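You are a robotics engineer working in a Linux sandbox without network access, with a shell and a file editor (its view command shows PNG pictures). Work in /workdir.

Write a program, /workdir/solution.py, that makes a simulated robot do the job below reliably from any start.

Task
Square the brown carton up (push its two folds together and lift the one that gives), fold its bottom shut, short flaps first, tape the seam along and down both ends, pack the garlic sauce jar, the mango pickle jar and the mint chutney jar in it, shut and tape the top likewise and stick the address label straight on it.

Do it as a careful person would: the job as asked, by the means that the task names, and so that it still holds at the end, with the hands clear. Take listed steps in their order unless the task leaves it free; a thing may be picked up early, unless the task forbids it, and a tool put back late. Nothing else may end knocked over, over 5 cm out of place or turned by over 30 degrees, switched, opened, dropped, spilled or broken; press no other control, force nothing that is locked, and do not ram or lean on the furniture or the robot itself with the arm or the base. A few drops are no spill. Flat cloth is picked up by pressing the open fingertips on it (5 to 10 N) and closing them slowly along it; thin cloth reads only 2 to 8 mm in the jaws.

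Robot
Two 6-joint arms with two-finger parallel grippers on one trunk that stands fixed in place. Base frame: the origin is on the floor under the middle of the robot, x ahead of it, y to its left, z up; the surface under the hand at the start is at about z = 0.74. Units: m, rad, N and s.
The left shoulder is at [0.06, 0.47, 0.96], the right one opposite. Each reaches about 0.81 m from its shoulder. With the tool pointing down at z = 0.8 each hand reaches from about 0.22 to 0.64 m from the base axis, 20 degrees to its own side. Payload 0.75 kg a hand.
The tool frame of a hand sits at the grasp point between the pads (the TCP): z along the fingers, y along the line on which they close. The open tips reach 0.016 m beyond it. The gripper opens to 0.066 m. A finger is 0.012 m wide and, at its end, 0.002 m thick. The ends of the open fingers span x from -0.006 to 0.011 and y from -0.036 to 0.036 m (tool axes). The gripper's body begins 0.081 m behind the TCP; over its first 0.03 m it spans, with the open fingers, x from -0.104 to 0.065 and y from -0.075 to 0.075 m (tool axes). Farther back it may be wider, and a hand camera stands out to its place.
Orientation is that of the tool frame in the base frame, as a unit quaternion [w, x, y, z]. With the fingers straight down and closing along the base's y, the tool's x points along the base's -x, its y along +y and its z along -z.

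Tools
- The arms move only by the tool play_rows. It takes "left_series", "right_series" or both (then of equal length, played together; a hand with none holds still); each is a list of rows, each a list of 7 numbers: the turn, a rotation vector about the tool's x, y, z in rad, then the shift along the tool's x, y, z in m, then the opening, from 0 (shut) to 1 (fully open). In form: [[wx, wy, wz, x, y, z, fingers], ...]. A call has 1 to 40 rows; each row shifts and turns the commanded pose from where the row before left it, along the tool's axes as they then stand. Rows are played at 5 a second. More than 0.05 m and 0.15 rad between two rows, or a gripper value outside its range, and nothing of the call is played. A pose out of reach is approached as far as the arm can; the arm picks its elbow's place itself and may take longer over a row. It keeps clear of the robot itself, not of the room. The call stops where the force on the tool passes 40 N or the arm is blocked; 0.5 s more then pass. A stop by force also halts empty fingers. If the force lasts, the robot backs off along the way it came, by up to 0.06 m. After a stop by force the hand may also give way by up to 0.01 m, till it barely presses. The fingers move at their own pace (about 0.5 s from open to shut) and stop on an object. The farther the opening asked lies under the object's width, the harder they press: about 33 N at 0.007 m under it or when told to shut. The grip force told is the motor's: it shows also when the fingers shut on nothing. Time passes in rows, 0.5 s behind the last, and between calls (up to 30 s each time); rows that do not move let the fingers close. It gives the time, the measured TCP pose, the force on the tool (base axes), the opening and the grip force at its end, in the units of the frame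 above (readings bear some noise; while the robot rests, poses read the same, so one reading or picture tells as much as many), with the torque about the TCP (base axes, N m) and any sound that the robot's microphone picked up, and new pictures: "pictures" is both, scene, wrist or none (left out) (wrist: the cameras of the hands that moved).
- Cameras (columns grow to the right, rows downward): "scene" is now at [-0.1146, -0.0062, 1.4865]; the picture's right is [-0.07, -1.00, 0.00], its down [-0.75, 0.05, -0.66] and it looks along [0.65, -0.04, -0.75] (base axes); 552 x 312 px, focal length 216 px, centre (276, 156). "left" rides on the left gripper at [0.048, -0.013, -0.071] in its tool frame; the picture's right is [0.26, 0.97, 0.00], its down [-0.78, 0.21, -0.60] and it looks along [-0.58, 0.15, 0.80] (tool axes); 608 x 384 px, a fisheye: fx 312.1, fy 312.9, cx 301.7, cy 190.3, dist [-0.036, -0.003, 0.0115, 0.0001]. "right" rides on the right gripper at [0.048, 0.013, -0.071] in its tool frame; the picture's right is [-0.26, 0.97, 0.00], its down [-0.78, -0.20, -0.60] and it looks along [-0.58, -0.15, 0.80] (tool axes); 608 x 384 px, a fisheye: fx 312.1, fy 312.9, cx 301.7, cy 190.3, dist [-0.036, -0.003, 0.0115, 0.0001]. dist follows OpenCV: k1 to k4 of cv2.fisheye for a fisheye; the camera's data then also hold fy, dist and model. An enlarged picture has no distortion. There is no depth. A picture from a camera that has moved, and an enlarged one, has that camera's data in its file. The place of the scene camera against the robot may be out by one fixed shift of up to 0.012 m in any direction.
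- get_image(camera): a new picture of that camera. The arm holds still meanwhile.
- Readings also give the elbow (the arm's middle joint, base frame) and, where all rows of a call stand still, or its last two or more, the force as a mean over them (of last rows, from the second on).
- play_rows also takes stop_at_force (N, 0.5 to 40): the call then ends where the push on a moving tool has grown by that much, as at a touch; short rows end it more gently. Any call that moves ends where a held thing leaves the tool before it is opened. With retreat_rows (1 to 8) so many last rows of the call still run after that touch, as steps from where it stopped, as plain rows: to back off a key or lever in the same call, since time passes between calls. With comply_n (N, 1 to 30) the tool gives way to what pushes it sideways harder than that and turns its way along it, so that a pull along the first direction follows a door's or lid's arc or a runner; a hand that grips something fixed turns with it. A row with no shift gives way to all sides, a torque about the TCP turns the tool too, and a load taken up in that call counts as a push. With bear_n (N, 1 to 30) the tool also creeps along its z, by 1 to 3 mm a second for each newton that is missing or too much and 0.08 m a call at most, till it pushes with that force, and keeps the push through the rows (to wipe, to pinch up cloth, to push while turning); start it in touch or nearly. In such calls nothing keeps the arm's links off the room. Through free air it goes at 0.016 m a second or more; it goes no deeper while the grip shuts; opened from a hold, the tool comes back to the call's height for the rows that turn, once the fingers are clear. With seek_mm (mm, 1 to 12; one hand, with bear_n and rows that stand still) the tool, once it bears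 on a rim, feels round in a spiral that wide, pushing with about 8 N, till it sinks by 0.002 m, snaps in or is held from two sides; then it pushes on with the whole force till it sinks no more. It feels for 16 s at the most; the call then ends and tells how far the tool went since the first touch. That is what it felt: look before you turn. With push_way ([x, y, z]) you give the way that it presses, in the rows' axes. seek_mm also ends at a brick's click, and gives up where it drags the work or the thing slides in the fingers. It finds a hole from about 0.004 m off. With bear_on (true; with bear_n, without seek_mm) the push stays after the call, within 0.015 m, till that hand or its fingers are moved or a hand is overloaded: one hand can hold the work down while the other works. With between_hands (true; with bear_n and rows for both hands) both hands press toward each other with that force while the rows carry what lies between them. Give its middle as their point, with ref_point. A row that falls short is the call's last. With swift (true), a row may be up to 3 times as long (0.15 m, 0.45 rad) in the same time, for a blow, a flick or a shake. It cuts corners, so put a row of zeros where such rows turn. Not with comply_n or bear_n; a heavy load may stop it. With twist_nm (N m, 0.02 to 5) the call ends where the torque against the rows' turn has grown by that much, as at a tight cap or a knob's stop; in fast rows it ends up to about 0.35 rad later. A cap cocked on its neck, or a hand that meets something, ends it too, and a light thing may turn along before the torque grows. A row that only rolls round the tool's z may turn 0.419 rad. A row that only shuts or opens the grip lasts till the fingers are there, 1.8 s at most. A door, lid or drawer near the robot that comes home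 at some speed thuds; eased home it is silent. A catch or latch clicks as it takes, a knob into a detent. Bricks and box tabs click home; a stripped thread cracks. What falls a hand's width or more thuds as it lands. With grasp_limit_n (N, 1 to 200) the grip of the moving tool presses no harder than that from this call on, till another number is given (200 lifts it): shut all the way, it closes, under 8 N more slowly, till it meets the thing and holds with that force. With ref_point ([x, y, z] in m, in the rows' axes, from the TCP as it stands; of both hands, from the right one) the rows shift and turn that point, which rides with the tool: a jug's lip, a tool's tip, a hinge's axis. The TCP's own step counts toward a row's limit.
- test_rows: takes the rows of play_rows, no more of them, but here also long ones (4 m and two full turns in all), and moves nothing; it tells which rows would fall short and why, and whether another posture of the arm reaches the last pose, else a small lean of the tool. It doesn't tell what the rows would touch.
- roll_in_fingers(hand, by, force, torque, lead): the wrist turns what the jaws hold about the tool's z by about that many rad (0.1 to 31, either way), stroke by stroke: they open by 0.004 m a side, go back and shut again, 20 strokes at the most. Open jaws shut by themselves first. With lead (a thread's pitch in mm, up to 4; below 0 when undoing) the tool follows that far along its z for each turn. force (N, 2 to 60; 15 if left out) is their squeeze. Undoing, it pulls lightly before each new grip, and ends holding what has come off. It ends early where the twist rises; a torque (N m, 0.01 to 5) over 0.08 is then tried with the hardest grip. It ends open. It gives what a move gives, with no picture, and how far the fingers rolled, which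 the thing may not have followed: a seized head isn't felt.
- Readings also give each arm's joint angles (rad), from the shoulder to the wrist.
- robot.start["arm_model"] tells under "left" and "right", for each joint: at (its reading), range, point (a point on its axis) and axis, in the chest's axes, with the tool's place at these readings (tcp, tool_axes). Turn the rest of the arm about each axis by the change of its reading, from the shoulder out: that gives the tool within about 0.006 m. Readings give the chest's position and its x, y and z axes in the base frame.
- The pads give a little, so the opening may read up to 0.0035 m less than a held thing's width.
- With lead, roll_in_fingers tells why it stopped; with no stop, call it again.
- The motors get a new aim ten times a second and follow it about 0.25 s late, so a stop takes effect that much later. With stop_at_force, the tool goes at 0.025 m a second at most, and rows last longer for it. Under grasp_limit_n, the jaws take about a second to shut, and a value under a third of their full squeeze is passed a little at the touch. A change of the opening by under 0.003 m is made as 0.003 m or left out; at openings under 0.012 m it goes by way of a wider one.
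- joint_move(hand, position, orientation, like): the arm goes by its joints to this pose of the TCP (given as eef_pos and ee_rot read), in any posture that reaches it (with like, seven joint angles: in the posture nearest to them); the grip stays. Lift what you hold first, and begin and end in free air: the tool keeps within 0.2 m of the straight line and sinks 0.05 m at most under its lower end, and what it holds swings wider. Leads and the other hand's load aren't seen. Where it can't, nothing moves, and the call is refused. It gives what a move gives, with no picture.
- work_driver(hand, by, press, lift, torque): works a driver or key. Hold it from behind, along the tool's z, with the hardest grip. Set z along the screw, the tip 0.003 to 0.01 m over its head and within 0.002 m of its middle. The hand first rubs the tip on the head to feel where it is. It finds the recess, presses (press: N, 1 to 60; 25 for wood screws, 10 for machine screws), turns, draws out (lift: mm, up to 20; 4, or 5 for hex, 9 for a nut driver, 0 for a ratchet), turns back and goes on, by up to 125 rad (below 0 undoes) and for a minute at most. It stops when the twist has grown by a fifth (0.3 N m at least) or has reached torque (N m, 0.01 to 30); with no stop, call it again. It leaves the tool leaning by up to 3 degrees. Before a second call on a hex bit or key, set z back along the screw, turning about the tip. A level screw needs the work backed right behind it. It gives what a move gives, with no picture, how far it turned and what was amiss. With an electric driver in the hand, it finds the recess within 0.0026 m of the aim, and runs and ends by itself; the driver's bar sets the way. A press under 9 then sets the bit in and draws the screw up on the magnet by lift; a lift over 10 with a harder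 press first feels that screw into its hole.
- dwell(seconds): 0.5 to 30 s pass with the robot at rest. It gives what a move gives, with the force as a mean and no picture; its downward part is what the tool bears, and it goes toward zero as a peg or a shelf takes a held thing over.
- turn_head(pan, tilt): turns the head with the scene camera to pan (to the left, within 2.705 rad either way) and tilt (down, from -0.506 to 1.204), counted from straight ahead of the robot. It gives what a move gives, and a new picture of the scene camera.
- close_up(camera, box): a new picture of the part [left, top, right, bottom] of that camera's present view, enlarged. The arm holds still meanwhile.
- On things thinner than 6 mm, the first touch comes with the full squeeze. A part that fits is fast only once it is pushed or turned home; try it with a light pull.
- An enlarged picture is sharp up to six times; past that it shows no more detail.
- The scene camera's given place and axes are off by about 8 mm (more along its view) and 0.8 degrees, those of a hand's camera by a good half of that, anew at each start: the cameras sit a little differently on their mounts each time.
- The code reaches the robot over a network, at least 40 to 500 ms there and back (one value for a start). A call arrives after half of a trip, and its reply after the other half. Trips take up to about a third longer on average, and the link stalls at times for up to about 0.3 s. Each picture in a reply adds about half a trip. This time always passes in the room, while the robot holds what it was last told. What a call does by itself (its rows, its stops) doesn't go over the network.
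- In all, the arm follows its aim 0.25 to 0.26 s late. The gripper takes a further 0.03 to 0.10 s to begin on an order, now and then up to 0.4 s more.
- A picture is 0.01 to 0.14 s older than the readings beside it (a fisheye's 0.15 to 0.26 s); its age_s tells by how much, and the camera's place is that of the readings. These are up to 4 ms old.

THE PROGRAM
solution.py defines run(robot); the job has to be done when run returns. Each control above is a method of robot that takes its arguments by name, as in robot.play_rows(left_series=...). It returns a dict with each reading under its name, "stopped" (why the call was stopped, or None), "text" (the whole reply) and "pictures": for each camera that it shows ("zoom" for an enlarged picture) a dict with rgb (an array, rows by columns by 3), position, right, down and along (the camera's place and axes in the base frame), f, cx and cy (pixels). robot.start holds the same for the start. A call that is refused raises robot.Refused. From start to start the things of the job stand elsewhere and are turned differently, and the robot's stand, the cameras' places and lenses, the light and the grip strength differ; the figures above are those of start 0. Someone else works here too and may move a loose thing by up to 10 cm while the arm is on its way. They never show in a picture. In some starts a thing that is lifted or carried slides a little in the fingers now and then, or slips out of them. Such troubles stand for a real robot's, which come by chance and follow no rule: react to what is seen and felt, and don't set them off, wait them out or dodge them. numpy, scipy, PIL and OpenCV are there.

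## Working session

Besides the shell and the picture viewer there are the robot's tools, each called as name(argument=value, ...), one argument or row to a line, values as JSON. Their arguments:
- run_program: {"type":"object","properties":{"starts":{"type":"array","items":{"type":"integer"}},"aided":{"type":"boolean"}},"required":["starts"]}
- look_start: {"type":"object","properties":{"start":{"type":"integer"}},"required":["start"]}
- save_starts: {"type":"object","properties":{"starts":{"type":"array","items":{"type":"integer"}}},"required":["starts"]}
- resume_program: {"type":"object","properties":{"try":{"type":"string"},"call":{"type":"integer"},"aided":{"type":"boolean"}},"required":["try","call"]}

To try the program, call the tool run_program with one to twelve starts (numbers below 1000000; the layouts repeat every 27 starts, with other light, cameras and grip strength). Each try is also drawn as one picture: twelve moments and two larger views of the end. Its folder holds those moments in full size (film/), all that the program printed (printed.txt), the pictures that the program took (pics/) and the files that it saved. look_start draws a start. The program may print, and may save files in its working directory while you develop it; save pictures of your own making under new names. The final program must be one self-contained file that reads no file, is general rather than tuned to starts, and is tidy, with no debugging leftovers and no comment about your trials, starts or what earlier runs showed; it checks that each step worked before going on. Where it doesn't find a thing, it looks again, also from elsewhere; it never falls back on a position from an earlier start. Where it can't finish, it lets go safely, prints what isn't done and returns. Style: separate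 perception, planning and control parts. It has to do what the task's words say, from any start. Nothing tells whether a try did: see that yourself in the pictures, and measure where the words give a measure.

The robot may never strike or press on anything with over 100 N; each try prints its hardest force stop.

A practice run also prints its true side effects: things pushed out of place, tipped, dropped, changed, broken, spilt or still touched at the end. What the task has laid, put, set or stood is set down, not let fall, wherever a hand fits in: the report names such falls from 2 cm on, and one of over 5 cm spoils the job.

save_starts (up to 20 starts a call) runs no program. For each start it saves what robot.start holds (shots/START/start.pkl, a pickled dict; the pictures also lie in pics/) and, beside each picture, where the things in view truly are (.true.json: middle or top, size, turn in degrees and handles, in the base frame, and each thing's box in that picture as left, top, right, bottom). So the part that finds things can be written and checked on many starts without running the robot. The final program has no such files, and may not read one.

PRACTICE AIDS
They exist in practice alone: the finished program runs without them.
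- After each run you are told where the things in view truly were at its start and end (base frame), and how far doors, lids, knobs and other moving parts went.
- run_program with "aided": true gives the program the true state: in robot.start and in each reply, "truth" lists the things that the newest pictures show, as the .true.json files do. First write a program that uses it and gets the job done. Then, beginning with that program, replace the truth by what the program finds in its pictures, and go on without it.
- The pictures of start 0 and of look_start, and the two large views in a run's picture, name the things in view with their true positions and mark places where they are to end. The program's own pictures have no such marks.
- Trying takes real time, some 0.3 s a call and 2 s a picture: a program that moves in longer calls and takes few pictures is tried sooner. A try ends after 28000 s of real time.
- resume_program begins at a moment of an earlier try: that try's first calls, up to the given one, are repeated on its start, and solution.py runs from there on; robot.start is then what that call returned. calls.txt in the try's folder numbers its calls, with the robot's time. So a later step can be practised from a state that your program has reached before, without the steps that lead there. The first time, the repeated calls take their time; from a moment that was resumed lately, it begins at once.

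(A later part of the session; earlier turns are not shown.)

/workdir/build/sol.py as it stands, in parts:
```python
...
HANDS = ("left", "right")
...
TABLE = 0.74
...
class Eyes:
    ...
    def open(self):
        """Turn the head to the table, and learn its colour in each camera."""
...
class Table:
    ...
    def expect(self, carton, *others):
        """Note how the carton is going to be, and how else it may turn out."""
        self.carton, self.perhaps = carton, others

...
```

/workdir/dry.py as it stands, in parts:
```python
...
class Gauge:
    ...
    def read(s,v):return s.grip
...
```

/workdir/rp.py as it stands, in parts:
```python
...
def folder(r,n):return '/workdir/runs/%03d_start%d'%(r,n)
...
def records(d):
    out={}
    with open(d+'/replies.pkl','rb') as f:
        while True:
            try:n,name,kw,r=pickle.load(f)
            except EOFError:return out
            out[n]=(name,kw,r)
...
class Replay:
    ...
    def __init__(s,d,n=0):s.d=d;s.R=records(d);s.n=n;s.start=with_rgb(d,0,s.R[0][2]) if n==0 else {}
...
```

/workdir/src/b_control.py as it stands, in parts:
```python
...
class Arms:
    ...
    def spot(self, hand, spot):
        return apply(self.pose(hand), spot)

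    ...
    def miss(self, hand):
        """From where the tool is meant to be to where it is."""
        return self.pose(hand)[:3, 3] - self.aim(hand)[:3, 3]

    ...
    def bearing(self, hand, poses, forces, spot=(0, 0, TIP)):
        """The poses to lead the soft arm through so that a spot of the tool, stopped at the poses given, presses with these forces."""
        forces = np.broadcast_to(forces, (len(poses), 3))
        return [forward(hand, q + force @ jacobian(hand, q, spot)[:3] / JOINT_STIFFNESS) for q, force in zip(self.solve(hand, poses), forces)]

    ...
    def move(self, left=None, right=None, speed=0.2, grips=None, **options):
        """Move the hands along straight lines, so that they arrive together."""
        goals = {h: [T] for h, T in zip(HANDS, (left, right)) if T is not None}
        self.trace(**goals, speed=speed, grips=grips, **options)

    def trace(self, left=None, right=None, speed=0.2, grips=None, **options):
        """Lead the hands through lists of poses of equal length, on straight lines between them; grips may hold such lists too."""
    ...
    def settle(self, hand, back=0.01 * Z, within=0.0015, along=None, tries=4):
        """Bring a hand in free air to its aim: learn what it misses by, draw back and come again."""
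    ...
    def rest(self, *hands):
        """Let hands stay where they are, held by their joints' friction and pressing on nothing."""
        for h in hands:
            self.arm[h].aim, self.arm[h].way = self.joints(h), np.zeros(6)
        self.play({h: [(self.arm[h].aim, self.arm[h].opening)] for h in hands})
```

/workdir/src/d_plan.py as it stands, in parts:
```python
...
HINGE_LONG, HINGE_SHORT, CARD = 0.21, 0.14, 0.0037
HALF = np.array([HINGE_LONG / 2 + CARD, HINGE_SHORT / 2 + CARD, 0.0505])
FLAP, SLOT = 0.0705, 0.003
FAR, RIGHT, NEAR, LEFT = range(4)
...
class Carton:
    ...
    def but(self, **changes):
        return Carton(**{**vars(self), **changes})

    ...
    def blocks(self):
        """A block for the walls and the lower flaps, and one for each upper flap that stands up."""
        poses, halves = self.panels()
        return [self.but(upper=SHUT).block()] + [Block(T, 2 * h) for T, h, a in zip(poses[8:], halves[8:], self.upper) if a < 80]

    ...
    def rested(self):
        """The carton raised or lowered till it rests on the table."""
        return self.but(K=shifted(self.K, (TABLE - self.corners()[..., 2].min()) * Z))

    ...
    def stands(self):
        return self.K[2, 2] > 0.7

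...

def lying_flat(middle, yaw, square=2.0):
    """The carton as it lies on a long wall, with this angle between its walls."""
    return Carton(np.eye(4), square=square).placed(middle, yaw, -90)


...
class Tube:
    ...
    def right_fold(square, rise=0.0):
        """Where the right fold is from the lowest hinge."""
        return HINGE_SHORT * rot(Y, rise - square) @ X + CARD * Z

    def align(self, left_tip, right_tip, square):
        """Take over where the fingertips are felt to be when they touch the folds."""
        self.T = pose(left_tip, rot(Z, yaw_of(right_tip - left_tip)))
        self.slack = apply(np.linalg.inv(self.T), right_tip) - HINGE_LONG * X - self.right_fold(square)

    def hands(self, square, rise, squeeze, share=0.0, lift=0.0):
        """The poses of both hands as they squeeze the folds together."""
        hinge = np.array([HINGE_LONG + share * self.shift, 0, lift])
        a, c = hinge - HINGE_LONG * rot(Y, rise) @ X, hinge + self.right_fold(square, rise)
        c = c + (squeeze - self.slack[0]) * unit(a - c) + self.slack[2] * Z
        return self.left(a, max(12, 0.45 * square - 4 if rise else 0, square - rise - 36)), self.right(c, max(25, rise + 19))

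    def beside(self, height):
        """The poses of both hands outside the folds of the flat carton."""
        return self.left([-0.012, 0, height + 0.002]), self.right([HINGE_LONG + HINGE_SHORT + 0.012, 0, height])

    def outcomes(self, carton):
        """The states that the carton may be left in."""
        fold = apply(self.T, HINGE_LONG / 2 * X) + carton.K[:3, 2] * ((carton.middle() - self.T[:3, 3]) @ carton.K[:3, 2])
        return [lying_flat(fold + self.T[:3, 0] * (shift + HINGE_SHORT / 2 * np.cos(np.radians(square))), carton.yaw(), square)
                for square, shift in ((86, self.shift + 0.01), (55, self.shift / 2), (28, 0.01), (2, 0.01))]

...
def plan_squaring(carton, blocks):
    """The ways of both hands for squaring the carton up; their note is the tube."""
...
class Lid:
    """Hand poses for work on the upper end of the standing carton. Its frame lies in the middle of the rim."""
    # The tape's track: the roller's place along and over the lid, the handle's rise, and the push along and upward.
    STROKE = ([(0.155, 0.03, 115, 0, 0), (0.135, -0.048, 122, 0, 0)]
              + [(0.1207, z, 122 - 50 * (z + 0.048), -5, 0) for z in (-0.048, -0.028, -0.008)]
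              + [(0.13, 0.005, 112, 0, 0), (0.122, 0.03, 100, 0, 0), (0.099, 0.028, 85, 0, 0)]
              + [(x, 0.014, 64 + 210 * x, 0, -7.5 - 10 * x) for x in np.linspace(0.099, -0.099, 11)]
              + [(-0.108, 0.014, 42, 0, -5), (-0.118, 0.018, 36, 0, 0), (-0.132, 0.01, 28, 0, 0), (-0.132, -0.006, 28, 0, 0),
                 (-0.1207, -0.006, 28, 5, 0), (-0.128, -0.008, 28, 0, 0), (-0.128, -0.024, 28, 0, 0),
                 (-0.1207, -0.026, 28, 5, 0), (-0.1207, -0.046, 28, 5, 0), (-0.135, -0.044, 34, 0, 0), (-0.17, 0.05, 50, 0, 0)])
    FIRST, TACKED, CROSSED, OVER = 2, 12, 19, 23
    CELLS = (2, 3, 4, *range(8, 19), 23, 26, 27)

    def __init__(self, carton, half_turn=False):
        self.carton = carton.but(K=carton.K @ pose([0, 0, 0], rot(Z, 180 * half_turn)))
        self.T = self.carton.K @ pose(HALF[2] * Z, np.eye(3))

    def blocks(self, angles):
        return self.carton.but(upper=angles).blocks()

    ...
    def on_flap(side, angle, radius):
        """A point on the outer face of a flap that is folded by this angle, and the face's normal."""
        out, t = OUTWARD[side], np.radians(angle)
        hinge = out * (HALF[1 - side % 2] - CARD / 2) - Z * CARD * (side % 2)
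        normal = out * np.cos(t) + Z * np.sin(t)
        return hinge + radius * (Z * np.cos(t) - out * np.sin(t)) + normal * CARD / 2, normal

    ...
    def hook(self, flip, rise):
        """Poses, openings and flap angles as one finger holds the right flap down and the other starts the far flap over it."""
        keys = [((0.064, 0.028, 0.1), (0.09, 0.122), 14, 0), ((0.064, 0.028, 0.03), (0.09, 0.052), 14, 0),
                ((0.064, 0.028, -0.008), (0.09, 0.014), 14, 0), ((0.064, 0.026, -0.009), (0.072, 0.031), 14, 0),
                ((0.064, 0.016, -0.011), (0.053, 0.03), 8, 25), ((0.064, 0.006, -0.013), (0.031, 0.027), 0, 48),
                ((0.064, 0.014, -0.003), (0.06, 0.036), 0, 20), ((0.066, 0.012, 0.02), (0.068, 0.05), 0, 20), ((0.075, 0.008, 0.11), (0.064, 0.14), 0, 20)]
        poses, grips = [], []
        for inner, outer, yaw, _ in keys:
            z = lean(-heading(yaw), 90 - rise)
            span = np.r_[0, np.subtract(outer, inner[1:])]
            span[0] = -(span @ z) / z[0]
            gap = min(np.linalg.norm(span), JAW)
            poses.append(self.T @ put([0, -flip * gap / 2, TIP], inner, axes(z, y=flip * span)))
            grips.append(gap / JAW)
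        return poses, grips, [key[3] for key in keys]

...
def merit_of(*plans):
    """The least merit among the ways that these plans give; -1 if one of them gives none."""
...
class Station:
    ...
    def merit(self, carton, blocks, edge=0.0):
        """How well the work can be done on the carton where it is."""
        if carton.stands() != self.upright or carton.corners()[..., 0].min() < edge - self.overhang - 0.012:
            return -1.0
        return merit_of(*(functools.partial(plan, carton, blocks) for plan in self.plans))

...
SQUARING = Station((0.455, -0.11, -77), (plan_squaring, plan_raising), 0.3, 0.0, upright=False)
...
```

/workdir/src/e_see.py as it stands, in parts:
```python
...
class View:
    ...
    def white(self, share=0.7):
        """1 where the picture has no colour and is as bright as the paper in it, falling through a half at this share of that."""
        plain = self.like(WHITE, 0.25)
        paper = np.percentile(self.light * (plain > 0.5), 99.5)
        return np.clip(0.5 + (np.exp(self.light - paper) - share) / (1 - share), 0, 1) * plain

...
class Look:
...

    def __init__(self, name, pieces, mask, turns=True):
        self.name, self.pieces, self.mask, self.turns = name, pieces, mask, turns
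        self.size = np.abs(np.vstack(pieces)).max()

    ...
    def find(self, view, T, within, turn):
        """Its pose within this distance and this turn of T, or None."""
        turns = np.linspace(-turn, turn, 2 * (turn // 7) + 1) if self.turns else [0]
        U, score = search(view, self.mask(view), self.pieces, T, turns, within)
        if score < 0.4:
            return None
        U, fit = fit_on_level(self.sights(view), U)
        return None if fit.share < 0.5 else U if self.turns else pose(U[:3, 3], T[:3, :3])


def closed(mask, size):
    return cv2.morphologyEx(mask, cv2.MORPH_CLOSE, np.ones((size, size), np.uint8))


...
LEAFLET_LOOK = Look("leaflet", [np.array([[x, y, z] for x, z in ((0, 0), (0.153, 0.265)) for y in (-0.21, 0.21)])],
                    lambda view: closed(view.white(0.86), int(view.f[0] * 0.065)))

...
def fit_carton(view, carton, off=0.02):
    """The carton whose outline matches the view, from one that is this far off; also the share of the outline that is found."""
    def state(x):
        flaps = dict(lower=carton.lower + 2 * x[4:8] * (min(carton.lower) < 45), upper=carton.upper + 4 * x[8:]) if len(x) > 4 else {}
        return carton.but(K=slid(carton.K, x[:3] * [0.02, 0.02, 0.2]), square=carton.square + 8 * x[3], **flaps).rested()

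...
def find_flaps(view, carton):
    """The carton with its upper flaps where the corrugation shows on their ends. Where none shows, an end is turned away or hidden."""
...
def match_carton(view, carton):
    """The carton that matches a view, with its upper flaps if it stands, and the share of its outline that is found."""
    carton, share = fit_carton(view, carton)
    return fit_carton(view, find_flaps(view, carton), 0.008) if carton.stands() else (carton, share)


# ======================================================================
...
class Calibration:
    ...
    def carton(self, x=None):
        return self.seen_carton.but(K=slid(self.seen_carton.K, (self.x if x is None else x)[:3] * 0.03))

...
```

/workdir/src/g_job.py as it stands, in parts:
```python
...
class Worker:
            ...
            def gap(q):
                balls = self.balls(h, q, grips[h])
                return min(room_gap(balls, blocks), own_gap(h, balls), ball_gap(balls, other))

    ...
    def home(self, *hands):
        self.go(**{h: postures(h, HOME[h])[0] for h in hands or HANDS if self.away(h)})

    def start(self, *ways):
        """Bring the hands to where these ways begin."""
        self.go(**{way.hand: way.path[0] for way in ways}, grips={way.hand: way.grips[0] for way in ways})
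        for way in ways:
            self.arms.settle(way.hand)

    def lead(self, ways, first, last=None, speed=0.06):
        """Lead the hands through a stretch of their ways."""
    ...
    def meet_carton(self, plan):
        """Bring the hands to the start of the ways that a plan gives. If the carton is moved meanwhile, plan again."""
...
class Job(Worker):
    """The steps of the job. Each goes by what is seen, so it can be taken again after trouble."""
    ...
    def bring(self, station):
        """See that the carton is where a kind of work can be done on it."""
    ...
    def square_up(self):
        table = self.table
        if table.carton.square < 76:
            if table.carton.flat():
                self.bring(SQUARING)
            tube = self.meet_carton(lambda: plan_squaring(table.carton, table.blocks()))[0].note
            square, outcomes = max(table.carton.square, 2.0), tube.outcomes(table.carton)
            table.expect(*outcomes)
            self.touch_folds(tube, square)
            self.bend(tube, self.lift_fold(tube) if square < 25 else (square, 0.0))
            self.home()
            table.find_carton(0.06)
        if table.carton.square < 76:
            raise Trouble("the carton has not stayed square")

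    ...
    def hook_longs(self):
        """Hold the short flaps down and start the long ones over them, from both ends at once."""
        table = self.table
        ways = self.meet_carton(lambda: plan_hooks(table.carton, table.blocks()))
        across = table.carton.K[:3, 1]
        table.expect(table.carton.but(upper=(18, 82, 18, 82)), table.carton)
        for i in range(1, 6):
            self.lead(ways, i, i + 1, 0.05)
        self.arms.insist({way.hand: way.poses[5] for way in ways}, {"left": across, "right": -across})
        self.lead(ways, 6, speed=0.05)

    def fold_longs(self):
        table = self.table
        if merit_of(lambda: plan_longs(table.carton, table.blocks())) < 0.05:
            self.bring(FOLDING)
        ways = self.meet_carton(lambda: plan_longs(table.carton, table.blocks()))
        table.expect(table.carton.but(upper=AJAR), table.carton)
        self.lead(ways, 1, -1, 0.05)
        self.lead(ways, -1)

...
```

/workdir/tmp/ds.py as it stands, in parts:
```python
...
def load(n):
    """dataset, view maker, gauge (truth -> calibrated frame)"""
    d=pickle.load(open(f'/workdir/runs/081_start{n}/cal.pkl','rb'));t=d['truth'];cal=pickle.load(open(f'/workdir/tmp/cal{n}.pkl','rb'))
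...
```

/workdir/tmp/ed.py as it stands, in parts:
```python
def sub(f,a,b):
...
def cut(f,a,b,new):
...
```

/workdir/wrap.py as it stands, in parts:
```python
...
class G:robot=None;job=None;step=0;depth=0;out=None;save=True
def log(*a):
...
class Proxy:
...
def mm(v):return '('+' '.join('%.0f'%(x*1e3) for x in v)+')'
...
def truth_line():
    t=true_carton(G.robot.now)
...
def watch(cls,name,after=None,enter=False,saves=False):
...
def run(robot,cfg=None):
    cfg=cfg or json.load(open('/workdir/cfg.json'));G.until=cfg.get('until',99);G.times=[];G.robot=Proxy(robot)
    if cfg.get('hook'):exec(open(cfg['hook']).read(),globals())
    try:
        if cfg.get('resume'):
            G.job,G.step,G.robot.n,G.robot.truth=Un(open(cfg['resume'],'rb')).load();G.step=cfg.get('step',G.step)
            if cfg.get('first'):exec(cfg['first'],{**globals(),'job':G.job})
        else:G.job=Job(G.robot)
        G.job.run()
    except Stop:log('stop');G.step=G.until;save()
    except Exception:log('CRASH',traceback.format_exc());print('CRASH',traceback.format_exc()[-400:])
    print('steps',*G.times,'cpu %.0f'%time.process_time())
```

```bash
cd /workdir/tmp; python3 - <<'E'
from ed import *
# flat carton keeps its angle
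sub('d_plan.py','FLAP, SLOT = 0.0705, 0.003','FLAP, SLOT, FLAT = 0.0705, 0.003, 2.0')
sub('d_plan.py','def lying_flat(middle, yaw, square=2.0):','def lying_flat(middle, yaw, square=FLAT):')
sub('d_plan.py','((86, self.shift + 0.01), (55, self.shift / 2), (28, 0.01), (2, 0.01))','((83, self.shift + 0.01), (55, self.shift / 2), (25, 0.01), (FLAT, 0.01))')
sub('e_see.py','square=carton.square + 8 * x[3], **flaps)','square=carton.square + 8 * x[3] * (carton.square != FLAT), **flaps)')
sub('e_see.py','''    carton, share = fit_carton(view, carton)
    return fit_carton(view, find_flaps(view, carton), 0.008) if carton.stands() else (carton, share)''','''    carton, share = fit_carton(view, carton)
    if carton.stands():
        return fit_carton(view, find_flaps(view, carton), 0.008)
    return fit_carton(view, carton.but(square=FLAT).rested(), 0.008) if carton.square < 8 else (carton, share)''')
sub('e_see.py','''    def __init__(self, name, pieces, mask, turns=True):
        self.name, self.pieces, self.mask, self.turns = name, pieces, mask, turns''','''    def __init__(self, name, pieces, mask, turns=True, share=0.5):
        self.name, self.pieces, self.mask, self.turns, self.share = name, pieces, mask, turns, share''')
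sub('e_see.py','return None if fit.share < 0.5 else U','return None if fit.share < self.share else U')
sub('e_see.py','closed(view.white(0.86), int(view.f[0] * 0.065)))','closed(view.white(0.86), int(view.f[0] * 0.065)), share=0.15)')
sub('g_job.py','max(table.carton.square, 2.0), tube.outcomes','table.carton.square, tube.outcomes')
sub('g_job.py','''            self.arms.settle(way.hand)

    def lead''','''            self.arms.settle(way.hand, within=0.002, tries=3)

    def lead''')
sub('d_plan.py','''        return merit_of(*(functools.partial(plan, carton, blocks) for plan in self.plans))''','''        carton = carton.but(square=90.0) if self.upright else carton
        return merit_of(*(functools.partial(plan, carton, blocks) for plan in self.plans))''')
# hook with still inner tips
cut('d_plan.py','        keys = [((0.064, 0.028, 0.1)','        poses, grips = [], []','''        keys = [((0.064, 0.026, 0.1), (0.088, 0.122), 14, 0), ((0.064, 0.026, 0.03), (0.088, 0.052), 14, 0),
                ((0.064, 0.026, -0.008), (0.088, 0.014), 14, 0)]
        keys += [((0.064, 0.026, -0.01), self.on_flap(FAR, angle, 0.031)[0][1:], 14 - angle / 4.5, angle) for angle in (0, 20, 40, 63)]
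        keys += [((0.064, 0.026, -0.008), (0.06, 0.03), 4, 30), ((0.064, 0.022, 0.008), (0.068, 0.045), 4, 30),
                 ((0.066, 0.012, 0.025), (0.066, 0.058), 0, 30), ((0.075, 0.008, 0.11), (0.064, 0.14), 0, 30)]
''')
cut('g_job.py','        across = table.carton.K[:3, 1]','    def fold_longs','''        table.expect(table.carton.but(upper=(28, 84, 28, 84)), table.carton)
        self.lead(ways, 1, 2)
        for i, force in enumerate(Lid.HOOK_FORCES, 2):
            poses = {way.hand: arms.bearing(way.hand, way.poses[i:i + 1], -force * Z) for way in ways}
            arms.trace(**poses, speed=0.05, grips={way.hand: way.grips[i:i + 1] for way in ways})
        self.lead(ways, i + 1, speed=0.05)

''')
sub('g_job.py','''from both ends at once."""
        table = self.table''','''from both ends at once."""
        arms, table = self.arms, self.table''')
sub('d_plan.py','''    FIRST, TACKED,''','''    HOOK_FORCES = (5, 9, 12, 15, 18, 8)
    FIRST, TACKED,''')
E
cd ..; python3 - <<'E'
s=open('wrap.py').read()
s=s.replace("""    if cfg.get('hook'):exec""","""    p=robot.start.get('pictures',{}).get('zoom')
    if p is not None and 'left_eef_pos' not in robot.start or robot.start.get('time_s',0)>0:
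        for c in cfg['resumes']:
            d,n=c['at'];d='/workdir/runs/'+d
            with open(d+'/replies.pkl','rb') as f:
                while True:
                    rec=pickle.load(f)
                    if rec[0]==n:break
            if rec[3]['text']==robot.start['text'] and rec[3].get('time_s')==robot.start.get('time_s') and (p is None or np.allclose(rec[3]['pictures']['zoom']['along']+[rec[3]['pictures']['zoom']['f']],p['along']+[p['f']])):cfg={**c,'resume':'%s/st/%d.pkl'%(d,n)};G.until=cfg.get('until',99);break
        else:raise SystemError('no state')
    if cfg.get('hook'):exec""")
s=s.replace("G.robot=Proxy(robot)\n","G.robot=Proxy(robot);print(time.strftime('%H:%M:%S'),end=' ')\n").replace("'cpu %.0f'%time.process_time())","'cpu %.0f'%time.process_time(),time.strftime('%H:%M:%S'))")
s+='''
def step_log(cls,name,line):
    """log a line after each call of an Arms method"""
    watch(cls,name,lambda s,r,*a,**k:line(s))
def lidline(arms):
    Ti=np.linalg.inv(Lid(G.job.table.carton).T);G.robot.now=arms.reading.get('truth',[])
    return ' '.join('%s e%s F%s g%.0f'%(h[0],mm(Ti[:3,:3]@arms.miss(h)),np.round(arms.reading[h+'_wrist_force']).astype(int),arms.gap(h)*1e3) for h in HANDS)+re.sub(r'z\\[.*?\\]','',truth_line())
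'''
open('wrap.py','w').write(s)
E
python3 - <<'E'
import sys;sys.path.insert(0,'/workdir')
from rp import *
r=records(folder(82,219))[152][2];print(r.keys(),r['text'],type(r['pictures']['zoom']['along']))
E
cat > tmp/h_hook.py <<'E'
step_log(Arms,'follow',lidline)
E
cat > tmp/h_pop.py <<'E'
def square_up(s):
    arms,table=s.arms,s.table
    s.bring(SQUARING)
    tube=s.meet_carton(lambda:plan_squaring(table.carton,table.blocks()))[0].note;T0=tube.T.copy()
    arms.move(*tube.beside(0.02))
    for depth in (0.005,0.009,0.013):
        arms.move(*tube.beside(-depth),speed=0.04)
        if min(arms.miss(h)[2] for h in HANDS)>0.0025:break
    left,right=(arms.spot(h,tube.TIPS[h])[2]-TABLE for h in HANDS);log('felt',left*1e3,right*1e3)
    def sq():
        t=[t['now'] if 'back' not in t['name'] else 180-t['now'] for t in arms.reading['truth'] if t['name'].endswith('wall')];return t[0] if t else -1
    def tz(h):return (arms.spot(h,tube.TIPS[h])[2]-TABLE)*1e3
    trials=[(l,z,dz) for l,z in((12,-2),(24,-2),(24,3)) for dz in(1.5,-1.5,-3,0)]
    rng=np.random.default_rng(int(abs(T0[0,3])*1e6));rng.shuffle(trials)
    for slant,lz,dz in trials:
        tube.T=T0;tube.slack=np.zeros(3);lp=lambda x:tube.left([x,0,left+lz*1e-3],slant)
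        fold=HINGE_LONG*X+tube.right_fold(2)+(right+dz*1e-3)*Z
        arms.move(lp(-0.016),tube.right(fold+0.016*X+0.01*Z),speed=0.1)
        arms.move(right=tube.right(fold+0.01*X),speed=0.03)
        arms.settle('right',along=Z,within=0.0008);arms.rest('right')
        if lz>0:arms.settle('left',along=Z,within=0.0008)
        arms.move(left=lp(0.02),speed=0.03);arms.rest('left');z=tz('left')-left*1e3,tz('right')-right*1e3
        tube.align(*(arms.spot(h,tube.TIPS[h]) for h in HANDS),2);seq=[];l0=arms.spot('left',tube.TIPS['left'])
        for a,squeeze in tube.LIFT[1:6]:
            arms.move(right=tube.hands(a,0,squeeze)[1],speed=0.03);seq.append(sq())
            if seq[-1]>4:break
        log('TRIAL',slant,lz,dz,'z %.1f %.1f'%z,seq,'left moved',mm((arms.spot('left',tube.TIPS['left'])-l0)@T0[:3,:3]))
        arms.move(right=tube.hands(3,0,0.0)[1],speed=0.05)
        if sq()>4:log('rest',sq())
    s.home()
Job.square_up=square_up
E
python3 build.py; python3 dry.py 0 3 | cut -c1-200; grep -h "hook" -A1 tmp/dry[03]/log.txt | grep start
```

```text
dict_keys(['stopped', 'text', '4.76 times; it has an f, cx and cy of its own', 'truth', 'pictures']) 4.76 times; it has an f, cx and cy of its own <class 'numpy.ndarray'>
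2558 lines
layout 0
06:25:59 [304] The carton is packed, taped and labelled.
steps 0:6 1:70 2:146 3:295 4:335 5:501 6:573 7:727 8:778 cpu 24 06:26:23
layout 3
06:26:23 [310] The carton is packed, taped and labelled.
steps 0:6 1:84 2:163 3:310 4:351 5:514 6:587 7:736 8:787 cpu 49 06:26:49
  41   106   > start l:(1,33):0.14 r:(1,33):0.14
 207   532   > start l:(1,33):0.70 r:(1,33):0.70
  47   123   > start l:(1,33):0.14 r:(1,33):0.14
 213   546   > start l:(1,33):0.70 r:(1,33):0.70
```

```bash
cd /workdir; ls; wc -l src/*; cat cfg.json
```

```text
__pycache__
build
build.py
cfg.json
dev.py
dry.py
fake.py
film.sh
last.sh
lib.py
mont.py
pics
rp.py
runs
shots
solution.py
src
start0
tmp
wrap.py
      0 src/__pycache__
    210 src/a_geometry.py
    252 src/b_control.py
    133 src/c_space.py
    718 src/d_plan.py
    485 src/e_see.py
    195 src/f_table.py
    565 src/g_job.py
   2558 total
{"until":3}wc: src/__pycache__: Is a directory
```

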